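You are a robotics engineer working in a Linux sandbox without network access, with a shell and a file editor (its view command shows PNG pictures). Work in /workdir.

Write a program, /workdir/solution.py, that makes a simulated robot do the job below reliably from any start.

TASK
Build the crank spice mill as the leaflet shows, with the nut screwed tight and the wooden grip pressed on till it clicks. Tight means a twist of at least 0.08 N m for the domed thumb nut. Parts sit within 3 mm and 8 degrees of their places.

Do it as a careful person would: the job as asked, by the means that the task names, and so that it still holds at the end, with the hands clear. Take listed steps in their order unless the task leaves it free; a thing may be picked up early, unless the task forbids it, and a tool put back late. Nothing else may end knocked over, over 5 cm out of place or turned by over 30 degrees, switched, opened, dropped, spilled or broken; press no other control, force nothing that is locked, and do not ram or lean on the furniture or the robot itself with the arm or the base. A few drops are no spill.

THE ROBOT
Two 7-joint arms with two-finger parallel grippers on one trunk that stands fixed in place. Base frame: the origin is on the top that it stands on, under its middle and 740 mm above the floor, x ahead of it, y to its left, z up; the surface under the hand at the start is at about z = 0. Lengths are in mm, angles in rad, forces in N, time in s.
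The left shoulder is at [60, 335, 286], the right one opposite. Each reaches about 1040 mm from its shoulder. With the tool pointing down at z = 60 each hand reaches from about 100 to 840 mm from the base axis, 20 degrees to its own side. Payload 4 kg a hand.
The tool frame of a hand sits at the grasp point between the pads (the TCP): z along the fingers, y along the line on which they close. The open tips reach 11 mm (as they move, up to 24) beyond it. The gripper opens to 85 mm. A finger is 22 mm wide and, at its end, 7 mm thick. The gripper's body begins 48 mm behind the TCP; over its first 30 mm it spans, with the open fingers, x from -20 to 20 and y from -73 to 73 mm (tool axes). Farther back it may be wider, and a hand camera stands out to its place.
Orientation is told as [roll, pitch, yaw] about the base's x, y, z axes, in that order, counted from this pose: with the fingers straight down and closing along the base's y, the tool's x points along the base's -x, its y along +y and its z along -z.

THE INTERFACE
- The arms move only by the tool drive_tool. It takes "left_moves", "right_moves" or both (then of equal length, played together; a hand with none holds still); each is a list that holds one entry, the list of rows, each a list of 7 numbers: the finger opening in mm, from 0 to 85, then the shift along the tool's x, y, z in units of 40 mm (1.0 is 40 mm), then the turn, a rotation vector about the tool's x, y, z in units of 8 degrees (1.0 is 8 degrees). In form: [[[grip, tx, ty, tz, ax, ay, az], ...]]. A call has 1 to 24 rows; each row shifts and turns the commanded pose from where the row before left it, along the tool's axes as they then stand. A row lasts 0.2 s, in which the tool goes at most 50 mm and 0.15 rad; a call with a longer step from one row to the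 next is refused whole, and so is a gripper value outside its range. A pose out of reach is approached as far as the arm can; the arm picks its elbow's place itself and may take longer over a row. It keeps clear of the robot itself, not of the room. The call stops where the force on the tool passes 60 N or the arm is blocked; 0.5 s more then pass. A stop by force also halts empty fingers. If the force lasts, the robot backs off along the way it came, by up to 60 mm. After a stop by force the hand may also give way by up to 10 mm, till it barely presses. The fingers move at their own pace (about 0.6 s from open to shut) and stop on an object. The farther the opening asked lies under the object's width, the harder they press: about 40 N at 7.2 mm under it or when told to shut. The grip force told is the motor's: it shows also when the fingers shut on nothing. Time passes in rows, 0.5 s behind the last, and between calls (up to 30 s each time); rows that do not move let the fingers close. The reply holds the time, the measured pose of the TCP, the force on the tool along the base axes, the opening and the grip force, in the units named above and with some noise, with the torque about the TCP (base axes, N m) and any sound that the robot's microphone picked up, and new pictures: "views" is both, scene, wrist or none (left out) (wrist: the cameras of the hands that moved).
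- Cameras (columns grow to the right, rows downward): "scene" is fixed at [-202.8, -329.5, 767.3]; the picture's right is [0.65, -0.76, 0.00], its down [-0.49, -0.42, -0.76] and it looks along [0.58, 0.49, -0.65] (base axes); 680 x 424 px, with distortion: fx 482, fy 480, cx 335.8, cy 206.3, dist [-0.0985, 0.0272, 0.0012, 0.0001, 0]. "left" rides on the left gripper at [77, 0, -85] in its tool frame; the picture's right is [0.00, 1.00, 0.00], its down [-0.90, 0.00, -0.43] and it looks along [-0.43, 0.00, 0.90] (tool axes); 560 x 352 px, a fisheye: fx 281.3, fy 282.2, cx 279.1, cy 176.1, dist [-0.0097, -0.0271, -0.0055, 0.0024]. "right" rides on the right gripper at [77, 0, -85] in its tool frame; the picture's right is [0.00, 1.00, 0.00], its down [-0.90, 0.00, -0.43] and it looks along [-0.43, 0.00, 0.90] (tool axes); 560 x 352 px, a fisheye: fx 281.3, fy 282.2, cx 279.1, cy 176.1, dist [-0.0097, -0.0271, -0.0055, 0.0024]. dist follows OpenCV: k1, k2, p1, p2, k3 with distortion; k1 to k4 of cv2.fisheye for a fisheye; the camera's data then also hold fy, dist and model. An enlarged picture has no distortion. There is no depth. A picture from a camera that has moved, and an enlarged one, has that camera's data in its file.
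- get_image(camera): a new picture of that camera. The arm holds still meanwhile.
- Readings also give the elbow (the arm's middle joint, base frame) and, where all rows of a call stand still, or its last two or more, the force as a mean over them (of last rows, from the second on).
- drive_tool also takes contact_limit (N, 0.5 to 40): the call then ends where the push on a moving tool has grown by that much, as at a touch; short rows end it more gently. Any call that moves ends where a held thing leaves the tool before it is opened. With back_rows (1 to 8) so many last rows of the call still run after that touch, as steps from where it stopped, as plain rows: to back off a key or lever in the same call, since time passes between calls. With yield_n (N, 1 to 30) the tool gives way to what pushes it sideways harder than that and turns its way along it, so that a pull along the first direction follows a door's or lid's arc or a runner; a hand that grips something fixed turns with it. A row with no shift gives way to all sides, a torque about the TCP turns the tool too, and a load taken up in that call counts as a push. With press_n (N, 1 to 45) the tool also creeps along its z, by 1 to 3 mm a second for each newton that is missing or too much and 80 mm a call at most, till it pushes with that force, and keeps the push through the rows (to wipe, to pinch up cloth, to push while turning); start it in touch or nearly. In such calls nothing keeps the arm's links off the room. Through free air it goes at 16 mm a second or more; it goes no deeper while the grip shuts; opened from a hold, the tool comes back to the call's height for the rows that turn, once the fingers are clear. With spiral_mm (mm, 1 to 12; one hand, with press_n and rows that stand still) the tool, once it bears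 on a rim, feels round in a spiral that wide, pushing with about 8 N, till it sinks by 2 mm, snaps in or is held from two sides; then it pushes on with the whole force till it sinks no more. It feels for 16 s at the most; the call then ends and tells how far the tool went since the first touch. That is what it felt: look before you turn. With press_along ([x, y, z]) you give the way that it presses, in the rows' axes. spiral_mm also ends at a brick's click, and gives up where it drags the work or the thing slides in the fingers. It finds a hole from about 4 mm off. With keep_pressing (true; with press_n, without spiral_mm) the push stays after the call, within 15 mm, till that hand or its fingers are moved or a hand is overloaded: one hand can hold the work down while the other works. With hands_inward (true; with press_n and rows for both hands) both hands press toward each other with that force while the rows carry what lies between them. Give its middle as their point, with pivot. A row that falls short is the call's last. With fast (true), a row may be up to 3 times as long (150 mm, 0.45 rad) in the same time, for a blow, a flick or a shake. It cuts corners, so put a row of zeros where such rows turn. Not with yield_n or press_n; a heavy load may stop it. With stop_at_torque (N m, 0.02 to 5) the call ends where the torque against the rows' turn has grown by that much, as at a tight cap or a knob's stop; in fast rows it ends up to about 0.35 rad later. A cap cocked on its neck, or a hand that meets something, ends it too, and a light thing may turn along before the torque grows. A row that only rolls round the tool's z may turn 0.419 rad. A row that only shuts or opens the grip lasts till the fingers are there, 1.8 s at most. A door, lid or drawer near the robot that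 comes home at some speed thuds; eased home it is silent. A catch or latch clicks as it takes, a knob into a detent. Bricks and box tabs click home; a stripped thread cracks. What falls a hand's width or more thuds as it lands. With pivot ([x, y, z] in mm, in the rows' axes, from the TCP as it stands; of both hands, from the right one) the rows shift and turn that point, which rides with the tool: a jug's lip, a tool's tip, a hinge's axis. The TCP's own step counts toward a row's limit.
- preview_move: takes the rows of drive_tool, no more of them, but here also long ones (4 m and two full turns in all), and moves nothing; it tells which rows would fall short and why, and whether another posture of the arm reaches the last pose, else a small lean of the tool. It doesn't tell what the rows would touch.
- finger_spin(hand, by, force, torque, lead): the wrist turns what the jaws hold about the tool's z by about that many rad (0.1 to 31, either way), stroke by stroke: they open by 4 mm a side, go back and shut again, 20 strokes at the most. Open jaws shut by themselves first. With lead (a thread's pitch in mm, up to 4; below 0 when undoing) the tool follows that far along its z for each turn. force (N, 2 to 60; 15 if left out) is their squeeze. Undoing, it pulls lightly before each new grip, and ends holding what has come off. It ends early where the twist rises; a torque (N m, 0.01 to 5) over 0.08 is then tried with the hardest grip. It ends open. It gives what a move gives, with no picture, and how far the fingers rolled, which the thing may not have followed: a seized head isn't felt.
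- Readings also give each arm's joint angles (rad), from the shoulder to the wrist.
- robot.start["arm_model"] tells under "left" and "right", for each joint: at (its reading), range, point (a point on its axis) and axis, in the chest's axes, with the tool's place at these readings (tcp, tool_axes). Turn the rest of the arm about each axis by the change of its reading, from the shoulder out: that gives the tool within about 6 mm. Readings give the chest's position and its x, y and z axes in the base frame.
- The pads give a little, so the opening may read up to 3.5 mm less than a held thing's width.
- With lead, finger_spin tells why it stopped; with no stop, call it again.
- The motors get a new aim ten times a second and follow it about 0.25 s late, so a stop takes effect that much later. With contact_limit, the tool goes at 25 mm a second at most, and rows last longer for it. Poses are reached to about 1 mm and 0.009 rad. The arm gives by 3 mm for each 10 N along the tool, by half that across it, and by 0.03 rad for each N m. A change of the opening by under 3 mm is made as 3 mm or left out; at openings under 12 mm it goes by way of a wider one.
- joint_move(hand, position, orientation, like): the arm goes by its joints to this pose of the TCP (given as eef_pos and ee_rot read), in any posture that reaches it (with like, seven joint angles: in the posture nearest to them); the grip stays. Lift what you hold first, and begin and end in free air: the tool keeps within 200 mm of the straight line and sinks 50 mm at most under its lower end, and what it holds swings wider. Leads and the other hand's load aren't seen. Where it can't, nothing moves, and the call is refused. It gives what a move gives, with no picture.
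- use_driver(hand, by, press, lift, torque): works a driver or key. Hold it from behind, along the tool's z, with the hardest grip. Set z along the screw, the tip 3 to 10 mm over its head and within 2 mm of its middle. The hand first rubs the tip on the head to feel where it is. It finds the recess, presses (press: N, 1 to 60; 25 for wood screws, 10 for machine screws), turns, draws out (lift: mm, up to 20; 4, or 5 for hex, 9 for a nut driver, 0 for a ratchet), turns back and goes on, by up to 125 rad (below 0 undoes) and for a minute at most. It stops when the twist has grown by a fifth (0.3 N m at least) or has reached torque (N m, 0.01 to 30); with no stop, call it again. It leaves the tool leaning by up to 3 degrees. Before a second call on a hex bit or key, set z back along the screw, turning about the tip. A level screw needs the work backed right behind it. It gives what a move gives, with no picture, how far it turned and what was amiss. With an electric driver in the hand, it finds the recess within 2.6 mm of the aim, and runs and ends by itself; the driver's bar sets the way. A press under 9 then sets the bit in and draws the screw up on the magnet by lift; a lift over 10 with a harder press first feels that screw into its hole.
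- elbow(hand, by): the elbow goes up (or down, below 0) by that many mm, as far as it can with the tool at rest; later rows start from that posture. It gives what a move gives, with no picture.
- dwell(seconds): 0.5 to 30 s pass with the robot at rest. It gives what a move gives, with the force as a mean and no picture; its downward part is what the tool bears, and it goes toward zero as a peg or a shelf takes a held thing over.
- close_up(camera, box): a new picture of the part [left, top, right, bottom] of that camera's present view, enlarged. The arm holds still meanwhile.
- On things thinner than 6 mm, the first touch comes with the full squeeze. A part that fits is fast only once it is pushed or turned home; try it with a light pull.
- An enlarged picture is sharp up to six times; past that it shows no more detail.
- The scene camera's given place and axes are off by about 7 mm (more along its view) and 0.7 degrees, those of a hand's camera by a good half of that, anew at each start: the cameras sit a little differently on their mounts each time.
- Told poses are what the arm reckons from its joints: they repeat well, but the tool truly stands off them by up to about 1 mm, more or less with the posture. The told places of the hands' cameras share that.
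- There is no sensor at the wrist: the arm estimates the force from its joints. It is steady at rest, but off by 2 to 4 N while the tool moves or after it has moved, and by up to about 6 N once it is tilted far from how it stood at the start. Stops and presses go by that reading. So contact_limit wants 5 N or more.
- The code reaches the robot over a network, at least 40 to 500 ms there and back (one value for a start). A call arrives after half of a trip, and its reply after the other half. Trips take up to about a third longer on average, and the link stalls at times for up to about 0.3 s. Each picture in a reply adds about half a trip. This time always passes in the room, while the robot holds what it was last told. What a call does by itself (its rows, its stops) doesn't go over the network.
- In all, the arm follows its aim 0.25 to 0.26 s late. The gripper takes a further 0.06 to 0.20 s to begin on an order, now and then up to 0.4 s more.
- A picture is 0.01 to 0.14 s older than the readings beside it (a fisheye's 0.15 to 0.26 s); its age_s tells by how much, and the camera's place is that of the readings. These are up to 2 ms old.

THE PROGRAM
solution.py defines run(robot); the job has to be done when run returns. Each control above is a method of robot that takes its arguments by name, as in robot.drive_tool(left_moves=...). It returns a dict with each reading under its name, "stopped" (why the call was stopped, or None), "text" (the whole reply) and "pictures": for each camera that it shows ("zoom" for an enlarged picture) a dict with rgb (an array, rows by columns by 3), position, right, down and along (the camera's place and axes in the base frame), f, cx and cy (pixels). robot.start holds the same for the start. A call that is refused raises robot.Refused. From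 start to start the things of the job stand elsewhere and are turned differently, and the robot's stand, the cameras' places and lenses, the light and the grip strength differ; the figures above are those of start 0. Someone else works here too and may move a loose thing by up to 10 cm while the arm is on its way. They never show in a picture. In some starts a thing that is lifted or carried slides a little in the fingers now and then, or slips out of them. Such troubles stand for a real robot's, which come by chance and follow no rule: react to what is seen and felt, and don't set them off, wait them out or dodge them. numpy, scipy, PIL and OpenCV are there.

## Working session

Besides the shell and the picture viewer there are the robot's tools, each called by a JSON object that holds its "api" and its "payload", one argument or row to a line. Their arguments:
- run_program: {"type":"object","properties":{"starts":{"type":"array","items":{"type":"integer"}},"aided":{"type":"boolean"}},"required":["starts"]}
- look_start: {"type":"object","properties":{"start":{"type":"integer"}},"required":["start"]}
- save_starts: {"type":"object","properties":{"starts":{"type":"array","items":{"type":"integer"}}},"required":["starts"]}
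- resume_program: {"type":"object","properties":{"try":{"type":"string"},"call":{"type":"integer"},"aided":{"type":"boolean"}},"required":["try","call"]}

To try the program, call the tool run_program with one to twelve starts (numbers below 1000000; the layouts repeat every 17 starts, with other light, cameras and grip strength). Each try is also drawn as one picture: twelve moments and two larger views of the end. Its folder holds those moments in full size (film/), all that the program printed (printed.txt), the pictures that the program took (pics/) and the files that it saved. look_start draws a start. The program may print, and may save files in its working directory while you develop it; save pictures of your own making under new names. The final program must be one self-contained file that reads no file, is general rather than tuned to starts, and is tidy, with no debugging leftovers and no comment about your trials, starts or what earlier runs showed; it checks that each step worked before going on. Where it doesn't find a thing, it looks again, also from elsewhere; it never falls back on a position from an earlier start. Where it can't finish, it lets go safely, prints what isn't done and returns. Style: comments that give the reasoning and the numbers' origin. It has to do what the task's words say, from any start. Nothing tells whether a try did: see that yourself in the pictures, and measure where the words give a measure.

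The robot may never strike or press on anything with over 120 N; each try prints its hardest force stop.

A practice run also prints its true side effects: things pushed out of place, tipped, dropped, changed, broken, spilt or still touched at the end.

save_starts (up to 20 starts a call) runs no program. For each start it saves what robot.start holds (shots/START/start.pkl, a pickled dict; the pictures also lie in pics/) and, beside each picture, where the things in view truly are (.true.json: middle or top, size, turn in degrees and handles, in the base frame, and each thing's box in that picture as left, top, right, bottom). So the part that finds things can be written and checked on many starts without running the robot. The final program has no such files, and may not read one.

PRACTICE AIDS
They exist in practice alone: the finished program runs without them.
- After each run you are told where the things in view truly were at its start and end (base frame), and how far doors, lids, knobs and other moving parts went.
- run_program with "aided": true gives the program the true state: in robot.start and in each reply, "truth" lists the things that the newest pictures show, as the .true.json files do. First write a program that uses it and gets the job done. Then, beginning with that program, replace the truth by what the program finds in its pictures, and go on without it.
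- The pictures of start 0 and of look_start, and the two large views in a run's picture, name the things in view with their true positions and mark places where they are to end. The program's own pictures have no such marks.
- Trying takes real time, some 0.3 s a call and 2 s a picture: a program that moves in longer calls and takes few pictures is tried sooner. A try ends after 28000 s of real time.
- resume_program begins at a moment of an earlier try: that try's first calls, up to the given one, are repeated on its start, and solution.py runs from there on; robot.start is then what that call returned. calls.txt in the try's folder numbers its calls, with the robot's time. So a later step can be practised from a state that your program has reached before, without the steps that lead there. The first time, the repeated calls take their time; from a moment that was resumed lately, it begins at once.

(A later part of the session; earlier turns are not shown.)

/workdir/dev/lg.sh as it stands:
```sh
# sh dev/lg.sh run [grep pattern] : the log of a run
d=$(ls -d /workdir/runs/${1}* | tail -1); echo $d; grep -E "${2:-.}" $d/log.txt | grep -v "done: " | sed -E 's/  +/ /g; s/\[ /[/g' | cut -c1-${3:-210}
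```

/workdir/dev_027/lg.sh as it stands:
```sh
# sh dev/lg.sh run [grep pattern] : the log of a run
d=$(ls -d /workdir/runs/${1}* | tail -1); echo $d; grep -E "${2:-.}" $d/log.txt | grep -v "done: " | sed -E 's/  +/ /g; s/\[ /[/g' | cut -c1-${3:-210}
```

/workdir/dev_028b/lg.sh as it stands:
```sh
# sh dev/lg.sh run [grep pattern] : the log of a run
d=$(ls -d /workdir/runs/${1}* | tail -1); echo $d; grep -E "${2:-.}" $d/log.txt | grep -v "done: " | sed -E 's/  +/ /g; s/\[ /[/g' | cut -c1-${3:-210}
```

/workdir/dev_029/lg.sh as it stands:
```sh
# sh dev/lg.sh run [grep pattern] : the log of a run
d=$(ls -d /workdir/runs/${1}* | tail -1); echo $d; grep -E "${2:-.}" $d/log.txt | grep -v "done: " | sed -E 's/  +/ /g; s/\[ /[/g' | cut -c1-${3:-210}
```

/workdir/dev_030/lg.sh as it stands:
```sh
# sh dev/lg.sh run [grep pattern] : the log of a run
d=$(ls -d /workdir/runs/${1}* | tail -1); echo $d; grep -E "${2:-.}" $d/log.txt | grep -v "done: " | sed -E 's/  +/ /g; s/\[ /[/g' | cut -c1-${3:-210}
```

```bash
cd /workdir; sh dev/lg.sh 031_start72 . 210 | sed -n '/STEP 9/,/STEP 11/p' | grep -v '\] at '; echo; sh dev/lg.sh 031_start73 . 250 | sed -n '1,/STEP 2/p' | grep -E 'trouble|site|\] at|inspect|release' ; sh dev/lg.sh 031_start73 'SHORT|drawer|DROP' 330 | tail -n +2 | grep -E 'SHORT|DROP|\] drawer|stands'
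```

```text
[500 v118 981s] STEP 9 real 1316s
[507 v121 995s] inspect right crank True [0.73 0.64 0.63] [433.7 -143.6 4.5][0.8 -0.3 0.1] TRUE d[0.9 -0.3 -0.7] yaw 0 tilt 0
[507 v121 995s] grasp crank right cost 0.2 [433.6 -143.9 29.1][-179.2 -0.3 0.1] open 32.8 strain 0.0
[519 v123 1014s] held crank w 18.2 [0.72] [433.4 -144.2 4.2][-0.1 -0.2 0. ] J [0.5 0.7 0. 2. -0.1 0.5 -0.4] TRUE d[1.2 0.1 -0.4] yaw 0 tilt 0
[523 v124 1023s] check crank 0.69 TRUE d[0.4 -0.5 -0.3] yaw 96 tilt 1
[524 v125 1023s] entry [0.8] [403.3 72.6 51. ][0. 0. 61.3] TRUE d[0.7 0.4 0.7] yaw -30 tilt 0
[531 v125 1034s] lower False [403.2 72.7 190.3][0.3 0.2 61.5] F [0.3 -0.6 -2.3]
[537 v125 1044s] lower False [403.9 72.8 178. ][0.1 -0.1 61.5] F [1.3 1.3 3.6]
[543 v125 1052s] release crank [403.6 71.6 179.2][0.1 -0.1 95.8] J [0.7 0.6 -0.3 1.3 0.2 1.2 0.7]
[545 v125 1055s] STEP 10 real 1432s
[549 v127 1064s] crank [0.58 0.65] [403.1 72.4 179.8][0.9 7.2 94.8] TRUE d[0. 0.1 0.1] yaw 95 tilt 7 TRUE d[-0.3 -0.3 0. ] yaw -90 tilt 0 TRUE d[0. -0.8 0.5] yaw 6 tilt 0
[554 v129 1077s] inspect right nut True [0.51 0.61] [400.3 -192.7 4. ][0. 0. 0.] TRUE d[0.7 -0.3 0. ] yaw -90 tilt 0
[554 v129 1077s] grasp nut right cost 0.0 [400.3 -192.7 29.5][180. 0. -90.] open 38.3 strain 0.0
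[562 v131 1087s] held nut w 24.1 [0.67] [400. -192.4 3.9][1.2 0.4 0. ] J [0.6 0.6 0.3 2.1 -0.4 0.4 -1.5] TRUE d[0.9 -0.2 -0. ] yaw -90 tilt 0
[566 v132 1096s] check nut 0.7 TRUE d[0.5 0.2 0.6] yaw 45 tilt 0
[567 v133 1096s] entry [0.77] [402.7 72.5 51. ][0. 0. 95.9] TRUE d[0.3 -0.5 0.7] yaw 5 tilt 0
[574 v133 1107s] lower False [402.2 72.9 191.6][0. 0.3 135.3] F [0.5 0.5 2.5]
[584 v133 1177s] STOP finger_spin the grip shut on nothing
[584 v133 1177s] spin 4.189 [401.1 73.4 213.7][179.7 -0.5 10.3] 0.0 [-0.12, 0.11, 0.18]
[590 v133 1184s] STOP finger_spin the jaws are shut, and hold nothing
[590 v133 1184s] spin 0.0 [402.7 72.1 213.5][-179.9 -0.1 10.3] 0.0 [-0.31, 0.12, 0.12]
[596 v133 1192s] STOP finger_spin the jaws are shut, and hold nothing
[596 v133 1192s] spin 0.0 [402.9 71.8 213.1][-179.9 -0.1 10.3] 0.0 [-0.28, 0.08, 0.02]
[600 v133 1197s] STOP finger_spin the jaws are shut, and hold nothing
[600 v133 1197s] spin 0.0 [403.7 72.4 213.1][-179.9 -0.1 10.3] 0.0 [-0.04, 0.1, -0.01]
[601 v133 1199s] STOP finger_spin the jaws are shut, and hold nothing
[601 v133 1199s] spin 0.0 [403.7 72.4 213.1][-179.9 -0.1 10.3] 0.0 [-0.03, 0.09, 0.02]
[602 v133 1201s] STOP finger_spin the jaws are shut, and hold nothing
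[602 v133 1201s] spin 0.0 [403.7 72.4 213.1][-179.9 -0.1 10.3] 0.0 [-0.03, 0.1, 0.0]
[603 v133 1203s] STOP finger_spin the jaws are shut, and hold nothing
[603 v133 1203s] spin 0.0 [403.7 72.4 213.1][-179.9 -0.1 10.3] 0.0 [-0.04, 0.11, 0.0]
[604 v133 1206s] STOP finger_spin the jaws are shut, and hold nothing
[604 v133 1206s] spin 0.0 [403.7 72.4 213.1][-179.9 -0.1 10.3] 0.0 [-0.03, 0.12, 0.0]
[605 v133 1208s] STOP finger_spin the jaws are shut, and hold nothing
[605 v133 1208s] spin 0.0 [403.7 72.4 213.1][-179.9 -0.1 10.3] 0.0 [-0.03, 0.11, 0.01]
[606 v133 1210s] STOP finger_spin the jaws are shut, and hold nothing
[606 v133 1210s] spin 0.0 [403.7 72.4 213.1][-179.9 -0.1 10.3] 0.0 [-0.03, 0.1, -0.01]
[607 v133 1212s] STOP finger_spin the jaws are shut, and hold nothing
[607 v133 1212s] spin 0.0 [403.7 72.4 213.1][-179.9 -0.1 10.3] 0.0 [-0.02, 0.11, -0.01]
[608 v133 1214s] STOP finger_spin the jaws are shut, and hold nothing
[608 v133 1214s] spin 0.0 [403.7 72.4 213.1][-179.9 -0.1 10.3] 0.0 [-0.02, 0.12, -0.01]
[609 v133 1216s] STOP finger_spin the jaws are shut, and hold nothing
[609 v133 1216s] spin 0.0 [403.7 72.4 213.1][-179.9 -0.1 10.3] 0.0 [-0.04, 0.11, 0.0]
[610 v133 1218s] STOP finger_spin the jaws are shut, and hold nothing
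[610 v133 1218s] spin 0.0 [403.7 72.4 213.1][-179.9 -0.1 10.3] 0.0 [-0.04, 0.11, 0.0]
[611 v133 1221s] STOP finger_spin the jaws are shut, and hold nothing
[611 v133 1221s] spin 0.0 [403.7 72.4 213.1][-179.9 -0.1 10.3] 0.0 [-0.05, 0.1, -0.01]
[612 v133 1223s] STOP finger_spin the jaws are shut, and hold nothing
[612 v133 1223s] spin 0.0 [403.7 72.4 213.1][-179.9 -0.1 10.3] 0.0 [-0.02, 0.1, 0.0]
[613 v133 1225s] STOP finger_spin the jaws are shut, and hold nothing
[613 v133 1225s] spin 0.0 [403.7 72.4 213.1][-179.9 -0.1 10.3] 0.0 [-0.02, 0.12, 0.01]
[614 v133 1227s] STOP finger_spin the jaws are shut, and hold nothing
[614 v133 1227s] spin 0.0 [403.7 72.4 213.1][-179.9 -0.1 10.3] 0.0 [-0.03, 0.12, 0.0]
[615 v133 1229s] STOP finger_spin the jaws are shut, and hold nothing
[615 v133 1229s] spin 0.0 [403.7 72.4 213.1][-179.9 -0.1 10.3] 0.0 [-0.03, 0.12, 0.0]
[616 v133 1232s] STOP finger_spin the jaws are shut, and hold nothing
[616 v133 1232s] spin 0.0 [403.7 72.4 213.1][-179.9 -0.1 10.3] 0.0 [-0.03, 0.12, 0.01]
[617 v133 1234s] STOP finger_spin the jaws are shut, and hold nothing
[617 v133 1234s] spin 0.0 [403.7 72.4 213.1][-179.9 -0.1 10.3] 0.0 [-0.04, 0.11, -0.01]
[618 v133 1236s] STOP finger_spin the jaws are shut, and hold nothing
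[618 v133 1236s] spin 0.0 [403.7 72.4 213.1][-179.9 -0.1 10.3] 0.0 [-0.03, 0.11, 0.0]
[619 v133 1238s] STOP finger_spin the jaws are shut, and hold nothing
[619 v133 1238s] spin 0.0 [403.7 72.4 213.1][-179.9 -0.1 10.3] 0.0 [-0.02, 0.11, -0.02]
[620 v133 1240s] STOP finger_spin the jaws are shut, and hold nothing
[620 v133 1240s] spin 0.0 [403.7 72.4 213.1][-179.9 -0.1 10.3] 0.0 [-0.03, 0.13, -0.01]
[621 v133 1242s] STOP finger_spin the jaws are shut, and hold nothing
[621 v133 1242s] spin 0.0 [403.7 72.4 213.1][-179.9 -0.1 10.3] 0.0 [-0.03, 0.12, -0.01]
[622 v133 1244s] STOP finger_spin the jaws are shut, and hold nothing
[622 v133 1244s] spin 0.0 [403.7 72.4 213.1][-179.9 -0.1 10.3] 0.0 [-0.02, 0.13, -0.01]
[623 v133 1246s] STOP finger_spin the jaws are shut, and hold nothing
[623 v133 1246s] spin 0.0 [403.7 72.4 213.1][-179.9 -0.1 10.3] 0.0 [-0.03, 0.11, -0.01]
[624 v133 1249s] STOP finger_spin the jaws are shut, and hold nothing
[624 v133 1249s] spin 0.0 [403.7 72.4 213.1][-179.9 -0.1 10.3] 0.0 [-0.04, 0.1, -0.01]
[625 v133 1251s] STOP finger_spin the jaws are shut, and hold nothing
[625 v133 1251s] spin 0.0 [403.7 72.4 213.1][-179.9 -0.1 10.3] 0.0 [-0.03, 0.11, 0.0]
[626 v133 1253s] STOP finger_spin the jaws are shut, and hold nothing
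[626 v133 1253s] spin 0.0 [403.7 72.4 213.1][-179.9 -0.1 10.3] 0.0 [-0.04, 0.11, 0.0]
[627 v133 1255s] STOP finger_spin the jaws are shut, and hold nothing
[627 v133 1255s] spin 0.0 [403.7 72.4 213.1][-179.9 -0.1 10.3] 0.0 [-0.05, 0.13, -0.01]
[628 v133 1257s] STOP finger_spin the jaws are shut, and hold nothing
[628 v133 1257s] spin 0.0 [403.7 72.4 213.1][-179.9 -0.1 10.3] 0.0 [-0.04, 0.11, -0.01]
[629 v133 1260s] STOP finger_spin the jaws are shut, and hold nothing
[629 v133 1260s] spin 0.0 [403.7 72.4 213.1][-179.9 -0.1 10.3] 0.0 [-0.03, 0.12, 0.0]
[630 v133 1262s] STOP finger_spin the jaws are shut, and hold nothing
[630 v133 1262s] spin 0.0 [403.7 72.4 213.1][-179.9 -0.1 10.3] 0.0 [-0.04, 0.1, 0.01]
[631 v133 1264s] STOP finger_spin the jaws are shut, and hold nothing
[631 v133 1264s] spin 0.0 [403.7 72.4 213.1][-179.9 -0.1 10.3] 0.0 [-0.03, 0.1, -0.01]
[632 v133 1266s] STOP finger_spin the jaws are shut, and hold nothing
[632 v133 1266s] spin 0.0 [403.7 72.4 213.1][-179.9 -0.1 10.3] 0.0 [-0.04, 0.13, 0.0]
[633 v133 1268s] STOP finger_spin the jaws are shut, and hold nothing
[633 v133 1268s] spin 0.0 [403.7 72.4 213.1][-179.9 -0.1 10.3] 0.0 [-0.05, 0.11, 0.0]
[634 v133 1270s] STOP finger_spin the jaws are shut, and hold nothing
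[634 v133 1270s] spin 0.0 [403.7 72.4 213.1][-179.9 -0.1 10.3] 0.0 [-0.05, 0.11, 0.0]
[635 v133 1272s] STOP finger_spin the jaws are shut, and hold nothing
[635 v133 1272s] spin 0.0 [403.7 72.4 213.1][-179.9 -0.1 10.3] 0.0 [-0.05, 0.13, -0.01]
[636 v133 1275s] STOP finger_spin the jaws are shut, and hold nothing
[636 v133 1275s] spin 0.0 [403.7 72.4 213.1][-179.9 -0.1 10.3] 0.0 [-0.05, 0.12, -0.01]
[637 v133 1277s] STOP finger_spin the jaws are shut, and hold nothing
[637 v133 1277s] spin 0.0 [403.7 72.4 213.1][-179.9 -0.1 10.3] 0.0 [-0.04, 0.12, 0.01]
[638 v133 1279s] STOP finger_spin the jaws are shut, and hold nothing
[638 v133 1279s] spin 0.0 [403.7 72.4 213.1][-179.9 -0.1 10.3] 0.0 [-0.04, 0.11, -0.01]
[639 v133 1281s] STOP finger_spin the jaws are shut, and hold nothing
[639 v133 1281s] spin 0.0 [403.7 72.4 213.1][-179.9 -0.1 10.3] 0.0 [-0.05, 0.13, 0.0]
[640 v133 1283s] STOP finger_spin the jaws are shut, and hold nothing
[640 v133 1283s] spin 0.0 [403.7 72.4 213.1][-179.9 -0.1 10.3] 0.0 [-0.03, 0.13, 0.0]
[641 v133 1285s] STOP finger_spin the jaws are shut, and hold nothing
[641 v133 1285s] spin 0.0 [403.7 72.4 213.1][-179.9 -0.1 10.3] 0.0 [-0.04, 0.12, 0.01]
[642 v133 1288s] STOP finger_spin the jaws are shut, and hold nothing
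[642 v133 1288s] spin 0.0 [403.7 72.4 213.1][-179.9 -0.1 10.3] 0.0 [-0.05, 0.12, 0.0]
[643 v133 1290s] STOP finger_spin the jaws are shut, and hold nothing
[643 v133 1290s] spin 0.0 [403.7 72.4 213.1][-179.9 -0.1 10.3] 0.0 [-0.03, 0.1, 0.0]
[644 v133 1292s] STOP finger_spin the jaws are shut, and hold nothing
[644 v133 1292s] spin 0.0 [403.7 72.4 213.1][-179.9 -0.1 10.3] 0.0 [-0.04, 0.11, 0.0]
[645 v133 1294s] STOP finger_spin the jaws are shut, and hold nothing
[645 v133 1294s] spin 0.0 [403.7 72.4 213.1][-179.9 -0.1 10.3] 0.0 [-0.03, 0.12, 0.0]
[646 v133 1296s] STOP finger_spin the jaws are shut, and hold nothing
[646 v133 1296s] spin 0.0 [403.7 72.4 213.1][-179.9 -0.1 10.3] 0.0 [-0.03, 0.1, -0.01]
[647 v133 1298s] STOP finger_spin the jaws are shut, and hold nothing
[647 v133 1298s] spin 0.0 [403.7 72.4 213.1][-179.9 -0.1 10.3] 0.0 [-0.03, 0.12, -0.01]
[648 v133 1300s] STOP finger_spin the jaws are shut, and hold nothing
[648 v133 1300s] spin 0.0 [403.7 72.4 213.1][-179.9 -0.1 10.3] 0.0 [-0.03, 0.12, -0.01]
[649 v133 1303s] STOP finger_spin the jaws are shut, and hold nothing
[649 v133 1303s] spin 0.0 [403.7 72.4 213.1][-179.9 -0.1 10.3] 0.0 [-0.03, 0.11, -0.01]
[650 v133 1305s] STOP finger_spin the jaws are shut, and hold nothing
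[650 v133 1305s] spin 0.0 [403.7 72.4 213.1][-179.9 -0.1 10.3] 0.0 [-0.02, 0.11, -0.01]
[651 v133 1307s] STOP finger_spin the jaws are shut, and hold nothing
[651 v133 1307s] spin 0.0 [403.7 72.4 213.1][-179.9 -0.1 10.3] 0.0 [-0.04, 0.1, -0.02]
[652 v133 1309s] STOP finger_spin the jaws are shut, and hold nothing
[652 v133 1309s] spin 0.0 [403.7 72.4 213.1][-179.9 -0.1 10.3] 0.0 [-0.03, 0.11, -0.01]
[653 v133 1311s] STOP finger_spin the jaws are shut, and hold nothing
[653 v133 1311s] spin 0.0 [403.7 72.4 213.1][-179.9 -0.1 10.3] 0.0 [-0.03, 0.11, -0.01]
[654 v133 1313s] STOP finger_spin the jaws are shut, and hold nothing
[654 v133 1313s] spin 0.0 [403.7 72.4 213.1][-179.9 -0.1 10.3] 0.0 [-0.04, 0.12, -0.01]
[655 v133 1316s] STOP finger_spin the jaws are shut, and hold nothing
[655 v133 1316s] spin 0.0 [403.7 72.4 213.1][-179.9 -0.1 10.3] 0.0 [-0.04, 0.11, -0.02]
[656 v133 1318s] STOP finger_spin the jaws are shut, and hold nothing
[656 v133 1318s] spin 0.0 [403.7 72.4 213.1][-179.9 -0.1 10.3] 0.0 [-0.04, 0.11, -0.01]
[657 v133 1320s] STOP finger_spin the jaws are shut, and hold nothing
[657 v133 1320s] spin 0.0 [403.7 72.4 213.1][-179.9 -0.1 10.3] 0.0 [-0.04, 0.11, -0.01]
[658 v133 1322s] STOP finger_spin the jaws are shut, and hold nothing
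[658 v133 1322s] spin 0.0 [403.7 72.4 213.1][-179.9 -0.1 10.3] 0.0 [-0.05, 0.1, 0.0]
[659 v133 1324s] STOP finger_spin the jaws are shut, and hold nothing
[659 v133 1324s] spin 0.0 [403.7 72.4 213.1][-179.9 -0.1 10.3] 0.0 [-0.04, 0.12, -0.01]
[660 v133 1326s] STOP finger_spin the jaws are shut, and hold nothing
[660 v133 1326s] spin 0.0 [403.7 72.4 213.1][-179.9 -0.1 10.3] 0.0 [-0.05, 0.1, -0.01]
[661 v133 1328s] STOP finger_spin the jaws are shut, and hold nothing
[661 v133 1328s] spin 0.0 [403.7 72.4 213.1][-179.9 -0.1 10.3] 0.0 [-0.03, 0.11, 0.0]
[662 v133 1331s] STOP finger_spin the jaws are shut, and hold nothing
[662 v133 1331s] spin 0.0 [403.7 72.4 213.1][-179.9 -0.1 10.3] 0.0 [-0.04, 0.11, -0.01]
[663 v133 1333s] STOP finger_spin the jaws are shut, and hold nothing
[663 v133 1333s] spin 0.0 [403.7 72.4 213.1][-179.9 -0.1 10.3] 0.0 [-0.06, 0.11, -0.02]
[667 v133 1339s] trouble: the nut turns without getting tight
[678 v137 1366s] trouble: the crank doesn't show on the spindle
[686 v141 1390s] trouble: the crank doesn't show on the spindle
[694 v145 1414s] trouble: the crank doesn't show on the spindle
[702 v149 1438s] trouble: the crank doesn't show on the spindle
[702 v149 1438s] STEP 11 real 2453s

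[65 v33 106s] trouble: the pictures of the body don't agree
[65 v33 106s] at survey < attempt [('left', '[295.8 559.7 245.5][180. 0. 44.1]', 85.3), ('right', '[372.3 -210.1 249.7][-179.9 0. 21.4]', 85.3)]
[135 v68 242s] inspect left hopper True [0.56 0.52] [305.8 479.8 4. ][0. 0. 0.] TRUE d[0.2 0.2 0. ] yaw -90 tilt 0
[159 v77 294s] inspect left ring burr True [0.62 0.64 0.62] [4.5 472.4 -0.2][-0.3 -0.7 -22.4] TRUE d[-0.4 0.5 0.2] yaw 4 tilt 0
[168 v79 326s] inspect left grip True [0.46 0.48] [108.1 6.2 0. ][0. 0. 0.] TRUE d[-0.1 -0.2 0.5] yaw 131 tilt 0
[176 v81 345s] inspect right body True [0.63 0.65] [222. 185.1 0. ][0. 0. 19.8] TRUE d[-0. -0.1 -0. ] yaw -160 tilt 0
[185 v83 369s] site [340. 185.1 0. ][0. 0. -90.] []
[202 v85 401s] release body [341.1 183.5 -0.9][0.2 -0.2 -90. ] J [1. 0.9 -0. 1.2 0. 1.1 0.5]
[211 v87 418s] inspect left body True [0.48 0.49] [340.3 184.3 0. ][0. 0. -90.5] TRUE d[-0.3 -0.3 0. ] yaw -90 tilt 0
[168 v79 326s] drawer [165.6 380.8 4. ][0. 0. -90.3]
[264 v97 515s] DROPPED drawer [179.6 187. 102.9][-0.1 -0.2 -104.7] TRUE d[-11.7 6.5 -102.2] yaw -131 tilt 0
[324 v112 631s] drawer 41.87168162234815 [0.65] [248.4 182.9 8.4][6.9 0. -90.3] TRUE d[0.1 0.2 -0.3] yaw -90 tilt 7
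[355 v115 693s] drawer 2.0814852714026415 [0.56] [291.4 182. 12. ][0. 0. -88.7] TRUE d[0.6 -0.7 0.6] yaw -90 tilt 0
[355 v115 693s] trouble: the drawer still stands out by 2.1 mm
[367 v117 726s] SHORT right [1.1 0.7 -0.3 1.4 0.2 1. 1.8] model [1.2 0.7 0. 1.4 0. 1. 1.9] goal [255.5 181.9 137.4][-180. 0. -179.8] [1.2 0.7 0. 1.4 0. 1. 1.9] time: 725.5 | right joints allow a turn about the tool's z of: [5.76, -1.745]
[368 v118 726s] drawer 1.1538775798692882 [0.52] [291.9 181.8 12. ][0. 0. -88.7] TRUE d[0.1 -0.5 0.6] yaw -90 tilt 0
[369 v118 734s] SHORT right [1.3 0.7 0.2 1.4 -0.1 1. 0.5] model [1.2 0.7 0. 1.4 0. 1. 0.4] goal [250.2 182.1 121.9][-180. 0. 90.2] [1.2 0.7 0. 1.4 0. 1. 0.4] time: 734.4 | right joints allow a turn about the tool's z of: [4.014, -3.316]
[370 v118 739s] SHORT right [1.5 0.9 0.5 1.5 -0.5 0.9 -0.8] model [1.2 0.9 0. 1.5 -0. 0.8 -1.2] goal [244.9 182.4 46.3][180. 0. 0.2] [1.2 0.8 0. 1.5 -0. 0.8 -1.2] time: 738.8 | right joints allow a turn about the tool's z of: [2.618, -5.061]
[378 v118 748s] SHORT right [1.4 0.9 0.2 1.5 -0.2 0.8 -1. ] model [1.2 0.8 0. 1.5 0. 0.8 -1.2] goal [242.1 182.4 46.3][180. 0. 0.2] [1.2 0.8 0. 1.5 -0. 0.8 -1.2] time: 748.2 | right joints allow a turn about the tool's z of: [2.618, -5.061]
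[379 v118 752s] SHORT right [1. 0.4 0.2 2. -0.1 0.8 -0.6] model [0.8 0.4 0. 2. 0. 0.8 -0.8] goal [314.6 -52.1 165.2][180. 0. 3.9] [0.8 0.3 0. 1.9 -0. 0.9 -0.8] time: 751.6 | right joints allow a turn about the tool's z of: [3.491, -5.061]
[380 v118 754s] SHORT right [0.5 0.1 0.4 2. -0.1 1.1 0.1] model [0.1 0.1 0. 1.9 -0. 1.1 0. ] goal [387.1 -286.6 245. ][180. 0. 7.6] [0.1 0.1 0. 1.9 0. 1.1 0. ] time: 754.3 | right joints allow a turn about the tool's z of: [4.363, -2.967]
[388 v120 772s] SHORT right [0.7 0.5 -0. 1.7 0. 1. 1. ] model [0.7 0.5 0. 1.7 0. 1. 1. ] goal [401.3 -43.3 188. ][180. 0. 99.] [0.7 0.4 0. 1.7 -0. 1. 1. ] time: 771.8 | right joints allow a turn about the tool's z of: [5.061, -2.967]
[389 v120 776s] SHORT right [1. 0.8 -0.3 1.4 0.3 1.1 1.8] model [1.2 0.7 0. 1.4 0. 1. 2. ] goal [257.5 181.9 137.4][-180. 0. -179.6] [1.2 0.7 0. 1.4 0. 1.1 1.9] time: 776.0 | right joints allow a turn about the tool's z of: [5.76, -1.745]
[390 v121 776s] drawer -0.5013238724704365 [0.6] [295.6 182. 12. ][0. 0. -89.4] TRUE d[-0.6 -0.3 0.6] yaw -90 tilt 0
[391 v121 782s] SHORT right [0.7 0.4 0.1 1.7 -0. 1. 1. ] model [0.6 0.4 0. 1.7 0. 1. 0.9] goal [408.3 -72.9 194.4][180. 0. 88.9] [0.6 0.4 0. 1.7 0. 1. 0.9] time: 782.4 | right joints allow a turn about the tool's z of: [5.061, -3.142]
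[392 v121 786s] SHORT right [0.5 0.1 0.4 2. -0.1 1.1 0.1] model [0.1 0.1 0. 1.9 0. 1.1 -0. ] goal [387.1 -286.6 245. ][180. 0. 7.6] [0.1 0.1 0. 1.9 0. 1.1 0. ] time: 786.5 | right joints allow a turn about the tool's z of: [4.363, -2.967]
[504 v141 959s] SHORT right [0.9 0.3 0.3 2. -0.1 0.8 -0.9] model [0.7 0.3 0. 2. 0. 0.8 -1. ] goal [326.2 -99.4 177. ][180. 0. -18.7] [0.7 0.3 0. 2. -0. 0.9 -1. ] time: 959.3 | right joints allow a turn about the tool's z of: [3.316, -5.411]
[505 v141 962s] SHORT right [1.5 0.5 0.3 2.1 -0.2 0.7 -1.8] model [1.3 0.5 0. 2. 0. 0.6 -2.1] goal [161.6 30.3 109. ][180. 0. -45.] [1.3 0.4 0. 2. 0. 0.7 -2.1] time: 961.6 | right joints allow a turn about the tool's z of: [1.745, -6.283]
[507 v142 964s] SHORT right [1.3 0.4 0.3 2.1 -0.2 0.6 -1.6] model [1.1 0.4 0. 2.1 0. 0.6 -1.9] goal [213.8 -21.9 109. ][180. 0. -45.] [1.1 0.4 0. 2.1 0. 0.6 -1.9] time: 963.6 | right joints allow a turn about the tool's z of: [2.094, -6.109]
[509 v143 966s] SHORT right [1.4 0.5 0.3 2.2 -0.3 0.5 -1.7] model [1.2 0.5 0. 2.2 0. 0.5 -2. ] goal [196. -5.1 64.2][180. 0. -45.] [1.2 0.5 0. 2.1 -0. 0.5 -2. ] time: 966.4 | right joints allow a turn about the tool's z of: [2.094, -6.283]
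[511 v144 968s] SHORT right [1.4 0.5 0.3 2.2 -0.3 0.5 -1.7] model [1.2 0.5 0. 2.2 0. 0.5 -2. ] goal [196. -5.1 64.2][180. 0. -45.] [1.2 0.5 0. 2.1 0. 0.5 -2. ] time: 967.5 | right joints allow a turn about the tool's z of: [2.094, -6.283]
[518 v145 975s] SHORT right [1.4 0.5 0.3 2.2 -0.3 0.5 -1.7] model [1.2 0.5 0. 2.1 0. 0.5 -2. ] goal [195.3 -2.5 76.7][-179.9 0.1 -45.1] [1.2 0.5 0. 2.1 -0. 0.5 -2. ] time: 974.8 | right joints allow a turn about the tool's z of: [2.094, -6.283]
[520 v145 983s] SHORT right [1.1 0.6 0. 1.3 -0. 1.3 0. ] model [1.1 0.6 0. 1.3 0. 1.3 -0. ] goal [318. 137.4 246.5][180. 0. 60.] [1.1 0.6 0. 1.3 0. 1.3 -0. ] time: 982.9 | right joints allow a turn about the tool's z of: [3.665, -3.665]
[523 v147 985s] SHORT right [1.1 0.7 0. 1. -0. 1.4 0. ] model [1.1 0.7 0. 1. 0. 1.4 -0. ] goal [345.3 182.6 240.5][180. 0. 60.] [1.1 0.7 0. 1. 0. 1.4 -0. ] time: 985.4 | right joints allow a turn about the tool's z of: [3.491, -3.491]
[543 v147 1013s] SHORT right [1.1 0.8 0.1 1.1 -0.1 1.2 0. ] model [1.1 0.8 0. 1.1 -0. 1.2 -0. ] goal [343. 184.4 190.9][-180. -0.1 60.1] [1.1 0.7 0. 1.1 -0. 1.3 -0. ] time: 1013.2 | right joints allow a turn about the tool's z of: [3.491, -3.491]
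[544 v147 1025s] SHORT right [1.1 0.7 0.1 1.1 -0. 1.3 0. ] model [1.1 0.7 0. 1.1 -0. 1.3 -0. ] goal [343. 184.4 230.9][-180. -0.1 60.1] [1.1 0.7 0. 1. -0. 1.4 -0. ] time: 1024.9 | right joints allow a turn about the tool's z of: [3.491, -3.491]
[545 v147 1029s] SHORT right [1.3 0.5 0.4 1.5 -0. 1.1 -1. ] model [1.1 0.5 0. 1.5 0.2 1.1 -1.2] goal [318.3 111.6 230.9][-180. -8.6 0.1] [1.1 0.5 0. 1.5 0.2 1.1 -1.2] time: 1028.9 | right joints allow a turn about the tool's z of: [2.793, -4.887]
[546 v147 1033s] SHORT right [1.5 0.8 0.6 1.7 -0.2 0.8 -2. ] model [1.2 0.8 0. 1.7 0.3 0.9 -2.5] goal [290. 40.6 47.3][180. -17.2 -60. ] [1.2 0.8 0. 1.7 0.3 0.9 -2.5] time: 1033.2 | right joints allow a turn about the tool's z of: [1.396, -6.109]
[549 v148 1037s] SHORT right [1.1 0.6 0.2 1.9 -0.2 0.6 -1.8] model [1. 0.6 0. 1.9 -0. 0.6 -2. ] goal [304. 16.3 65.8][180. 0. -60.] [1. 0.6 0. 1.9 0. 0.6 -2. ] time: 1036.8 | right joints allow a turn about the tool's z of: [2.094, -6.109]
[551 v149 1048s] SHORT right [1.1 0.7 0.1 1.9 -0.2 0.6 -1.9] model [1. 0.7 0. 1.9 0. 0.6 -2. ] goal [301. 20. 50.8][180. 0. -60.] [1. 0.6 0. 1.9 0. 0.6 -2. ] time: 1047.7 | right joints allow a turn about the tool's z of: [2.094, -6.109]
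[553 v150 1049s] SHORT right [1.1 0.7 0.1 1.9 -0.2 0.6 -1.9] model [1. 0.7 0. 1.9 0. 0.6 -2. ] goal [300.8 19.8 50.8][180. 0. -60.] [1. 0.6 0. 1.9 0. 0.6 -2. ] time: 1048.8 | right joints allow a turn about the tool's z of: [2.094, -6.109]
[563 v151 1059s] SHORT right [1.1 0.6 0.2 1.9 -0.2 0.6 -1.9] model [1. 0.6 0. 1.9 0. 0.6 -2. ] goal [299.9 22.5 64. ][-179.9 0.3 -60.1] [1. 0.6 0. 1.9 -0. 0.6 -2. ] time: 1059.0 | right joints allow a turn about the tool's z of: [2.094, -6.109]
[565 v151 1066s] SHORT right [0.9 0.7 -0.4 1.1 0.3 1.3 -0.2] model [1.1 0.7 0. 1.1 0. 1.3 -0. ] goal [336.8 169.9 233.7][180. 0. 60.] [1.1 0.7 0. 1.1 0. 1.3 -0. ] time: 1066.2 | right joints allow a turn about the tool's z of: [3.316, -3.665]
[568 v153 1068s] SHORT right [0.9 0.8 -0.4 1.1 0.3 1.4 -0.2] model [1.1 0.7 0. 1.1 0. 1.3 -0. ] goal [345.4 183.4 227.7][180. 0. 60.] [1.1 0.7 0. 1. 0. 1.4 -0. ] time: 1068.3 | right joints allow a turn about the tool's z of: [3.316, -3.665]
[582 v153 1090s] SHORT right [0.9 0.8 -0.4 1.1 0.3 1.3 -0.2] model [1.1 0.7 0. 1.1 -0. 1.3 -0. ] goal [343.5 185.6 203. ][180. -0.2 60.2] [1.1 0.7 0. 1.1 0. 1.3 -0. ] time: 1090.0 | right joints allow a turn about the tool's z of: [3.491, -3.665]
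[583 v153 1093s] SHORT right [0.9 0.8 -0.4 1. 0.2 1.4 -0.2] model [1.1 0.7 0. 1. -0. 1.4 -0. ] goal [343.5 185.6 249.1][180. -0.2 60.2] [1.1 0.7 0. 1. 0. 1.4 -0. ] time: 1092.8 | right joints allow a turn about the tool's z of: [3.316, -3.491]
[585 v153 1100s] SHORT right [1. 0.6 0. 2. -0. 0.6 -1.8] model [1. 0.6 0. 2. 0. 0.6 -1.8] goal [263.7 4.4 72.5][180. 0. -45.] [1. 0.5 0. 2. -0. 0.6 -1.8] time: 1100.1 | right joints allow a turn about the tool's z of: [2.269, -5.934]
[587 v154 1102s] SHORT right [0.9 0.6 0. 2.1 0. 0.5 -1.6] model [0.9 0.6 0. 2.1 0. 0.5 -1.6] goal [307.8 -39.8 72.5][180. 0. -45.] [0.9 0.5 0. 2. 0. 0.6 -1.6] time: 1102.0 | right joints allow a turn about the tool's z of: [2.618, -5.934]
[589 v155 1104s] SHORT right [0.9 0.6 0. 2.1 -0. 0.5 -1.7] model [0.9 0.6 0. 2.1 0. 0.5 -1.7] goal [300.9 -35.2 46.6][180. 0. -45.] [0.9 0.6 0. 2.1 -0. 0.5 -1.7] time: 1104.3 | right joints allow a turn about the tool's z of: [2.443, -5.934]
[591 v156 1105s] SHORT right [0.9 0.6 0. 2.1 -0. 0.5 -1.7] model [0.9 0.6 0. 2.1 0. 0.5 -1.7] goal [301.1 -35.3 46.6][180. 0. -45.] [0.9 0.6 0. 2.1 -0. 0.5 -1.7] time: 1105.4 | right joints allow a turn about the tool's z of: [2.443, -5.934]
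[602 v157 1117s] SHORT right [0.9 0.6 0. 2.1 -0. 0.5 -1.7] model [0.9 0.6 0. 2.1 0. 0.5 -1.7] goal [299.8 -32.7 63.4][-179.7 0.1 -45. ] [0.9 0.6 0. 2.1 -0. 0.5 -1.7] time: 1117.1 | right joints allow a turn about the tool's z of: [2.443, -5.934]
[603 v157 1123s] SHORT right [0.8 0.7 -0.5 1.2 0.3 1.3 -0.2] model [1.1 0.7 0. 1.2 0. 1.3 -0. ] goal [332.3 162.2 232.2][180. 0. 60.] [1.1 0.7 0. 1.2 0. 1.3 -0. ] time: 1123.1 | right joints allow a turn about the tool's z of: [3.491, -3.665]
[607 v159 1126s] SHORT right [0.9 0.8 -0.4 1.1 0.3 1.4 -0.2] model [1.1 0.7 0. 1.1 0. 1.3 -0. ] goal [344.8 183.4 226.2][180. 0. 60.] [1.1 0.7 0. 1. -0. 1.4 -0. ] time: 1126.2 | right joints allow a turn about the tool's z of: [3.316, -3.665]
[621 v159 1146s] SHORT right [0.9 0.8 -0.4 1.1 0.3 1.3 -0.2] model [1.1 0.7 0. 1.1 -0. 1.3 -0. ] goal [343.2 185.3 211.4][180. -0.3 60. ] [1.1 0.7 0. 1.1 0. 1.3 -0. ] time: 1146.0 | right joints allow a turn about the tool's z of: [3.316, -3.665]
[622 v159 1153s] SHORT right [0.8 0.6 -0.5 2. 0.4 0.7 0.1] model [1.1 0.5 0. 2. 0. 0.7 0.5] goal [232.7 26.1 112.1][180. 0. 90.8] [1.1 0.5 0. 2. -0. 0.7 0.5] time: 1153.3 | right joints allow a turn about the tool's z of: [4.363, -3.665]
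[624 v160 1155s] SHORT right [0.9 0.7 -0.5 1.7 0.4 0.8 0.1] model [1.2 0.6 0. 1.7 0. 0.8 0.4] goal [231.6 101.1 112.1][180. 0. 90.8] [1.2 0.6 0. 1.7 0. 0.8 0.4] time: 1155.3 | right joints allow a turn about the tool's z of: [4.189, -3.665]
[627 v161 1161s] SHORT right [0.7 0.7 -0.7 1.8 0.6 0.9 1.2] model [1.2 0.6 0. 1.8 0. 0.7 1.8] goal [218. 76.2 112.1][180. 0. 171.1] [1.2 0.5 0. 1.8 0. 0.8 1.8] time: 1160.9 | right joints allow a turn about the tool's z of: [5.585, -2.269]
[630 v162 1170s] SHORT right [1.4 0.7 0.1 1.7 -0. 0.8 0.3] model [1.3 0.7 0. 1.7 0.1 0.8 0.2] goal [193.2 95. 57.4][178.5 8.6 87.7] [1.3 0.7 0. 1.7 0.1 0.9 0.2] time: 1169.6 | right joints allow a turn about the tool's z of: [2.618, -3.665]
[632 v163 1171s] SHORT right [1.4 0.7 0.1 1.7 -0. 0.8 0.3] model [1.3 0.7 0. 1.7 0.1 0.8 0.2] goal [193.1 95. 57.4][178.5 8.6 87.7] [1.3 0.7 0. 1.7 0.1 0.9 0.2] time: 1170.7 | right joints allow a turn about the tool's z of: [2.618, -3.665]
[641 v164 1180s] SHORT right [1.4 0.7 0.2 1.7 -0.1 0.9 0.3] model [1.3 0.7 0. 1.7 0.1 0.9 0.2] goal [192.1 93.8 68.4][178.6 8.3 87.8] [1.3 0.7 0. 1.7 0.1 0.9 0.2] time: 1180.5 | right joints allow a turn about the tool's z of: [2.618, -3.665]
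[642 v164 1186s] SHORT right [0.5 0.9 -0.8 2.3 -0.3 -0.2 1.4] model [1.1 0.7 0. 2.3 1.2 -0.5 -0.2] goal [119.2 96.2 52.2][179.4 -35.1 121. ] [1.1 0.7 0. 2.3 1.2 -0.5 -0.2] time: 1186.0 | right joints allow a turn about the tool's z of: [5.76, -3.316]
[645 v165 1192s] SHORT right [0.9 0.7 -0.2 2.3 1.1 -0.4 -0.1] model [1.1 0.7 0. 2.3 1.2 -0.5 -0.3] goal [118.2 97.8 52.6][179. -32.5 120.8] [1.1 0.6 0. 2.3 1.3 -0.5 -0.3] time: 1191.5 | right joints allow a turn about the tool's z of: [5.585, -3.491]
[653 v166 1208s] SHORT right [2. 0.7 1. 1.8 2.4 -1. -3.1] model [1.4 0.6 0. 1.8 0. 0.8 -0.6] goal [173.9 133.3 108.3][180. 0. 29.9] [1.3 0.6 0. 1.7 0. 0.8 -0.8] time: 1208.1 | right hand out of reach, approached as far as the arm can: row 4 (row 4: the arm would meet the robot's body; short by 8.0 mm and 0.035 rad) | right joint
[678 v171 1256s] DROPPED crank [233.5 151.3 221.6][0.1 0. -131.2] TRUE d[47.8 -60.4 -226.5] yaw -62 tilt 167
```

```bash
cd /workdir; ls; ls dev; wc -l dev/p*.py; cat dev/mk.sh
```

```text
dev
dev_027
dev_028b
dev_029
dev_030
log.txt
pics
runs
shots
solution.py
start0
M.pkl
ba.py
base0.py
dbg.py
kin.py
layouts.py
lg.sh
mk.sh
models0.py
mont.py
off.py
old
ov.py
p1_frames.py
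p2_view.py
p3_shape.py
p4_fit.py
p5_chart.py
p6_arm.py
p7_parts.py
p8_bench.py
p9a_mover.py
p9b_finder.py
p9c_handler.py
p9d_builder.py
pr.sh
sheet.py
   121 dev/p1_frames.py
    75 dev/p2_view.py
   209 dev/p3_shape.py
   145 dev/p4_fit.py
    98 dev/p5_chart.py
   246 dev/p6_arm.py
    91 dev/p7_parts.py
   179 dev/p8_bench.py
   198 dev/p9a_mover.py
   200 dev/p9b_finder.py
   343 dev/p9c_handler.py
   559 dev/p9d_builder.py
  2464 total
# sh dev/mk.sh [run step]: debug build, optionally resuming a run at a step;  sh dev/mk.sh final
cd /workdir
if [ "$1" = final ]; then cat dev/p[0-9]*_*.py > solution.py; else cat dev/p[0-9]*_*.py dev/dbg.py > solution.py; fi
if [ -n "$2" ]; then python3 - "$1" "$2" <<'PY'
import sys,glob,base64,pickle
d=sorted(glob.glob(f'/workdir/runs/{sys.argv[1]}*'))[-1]; b=open(f'{d}/state{sys.argv[2]}.pkl','rb').read()
s=open('solution.py').read().replace('#RESUME#','RESUME = %r'%base64.b64encode(b)); open('solution.py','w').write(s)
print(d.split('/')[-1],'call',pickle.loads(b)['call'])
PY
fi
python3 -m pyflakes solution.py 2>/dev/null | grep -v redefinition; python3 -c "exec(open('solution.py').read())"
```

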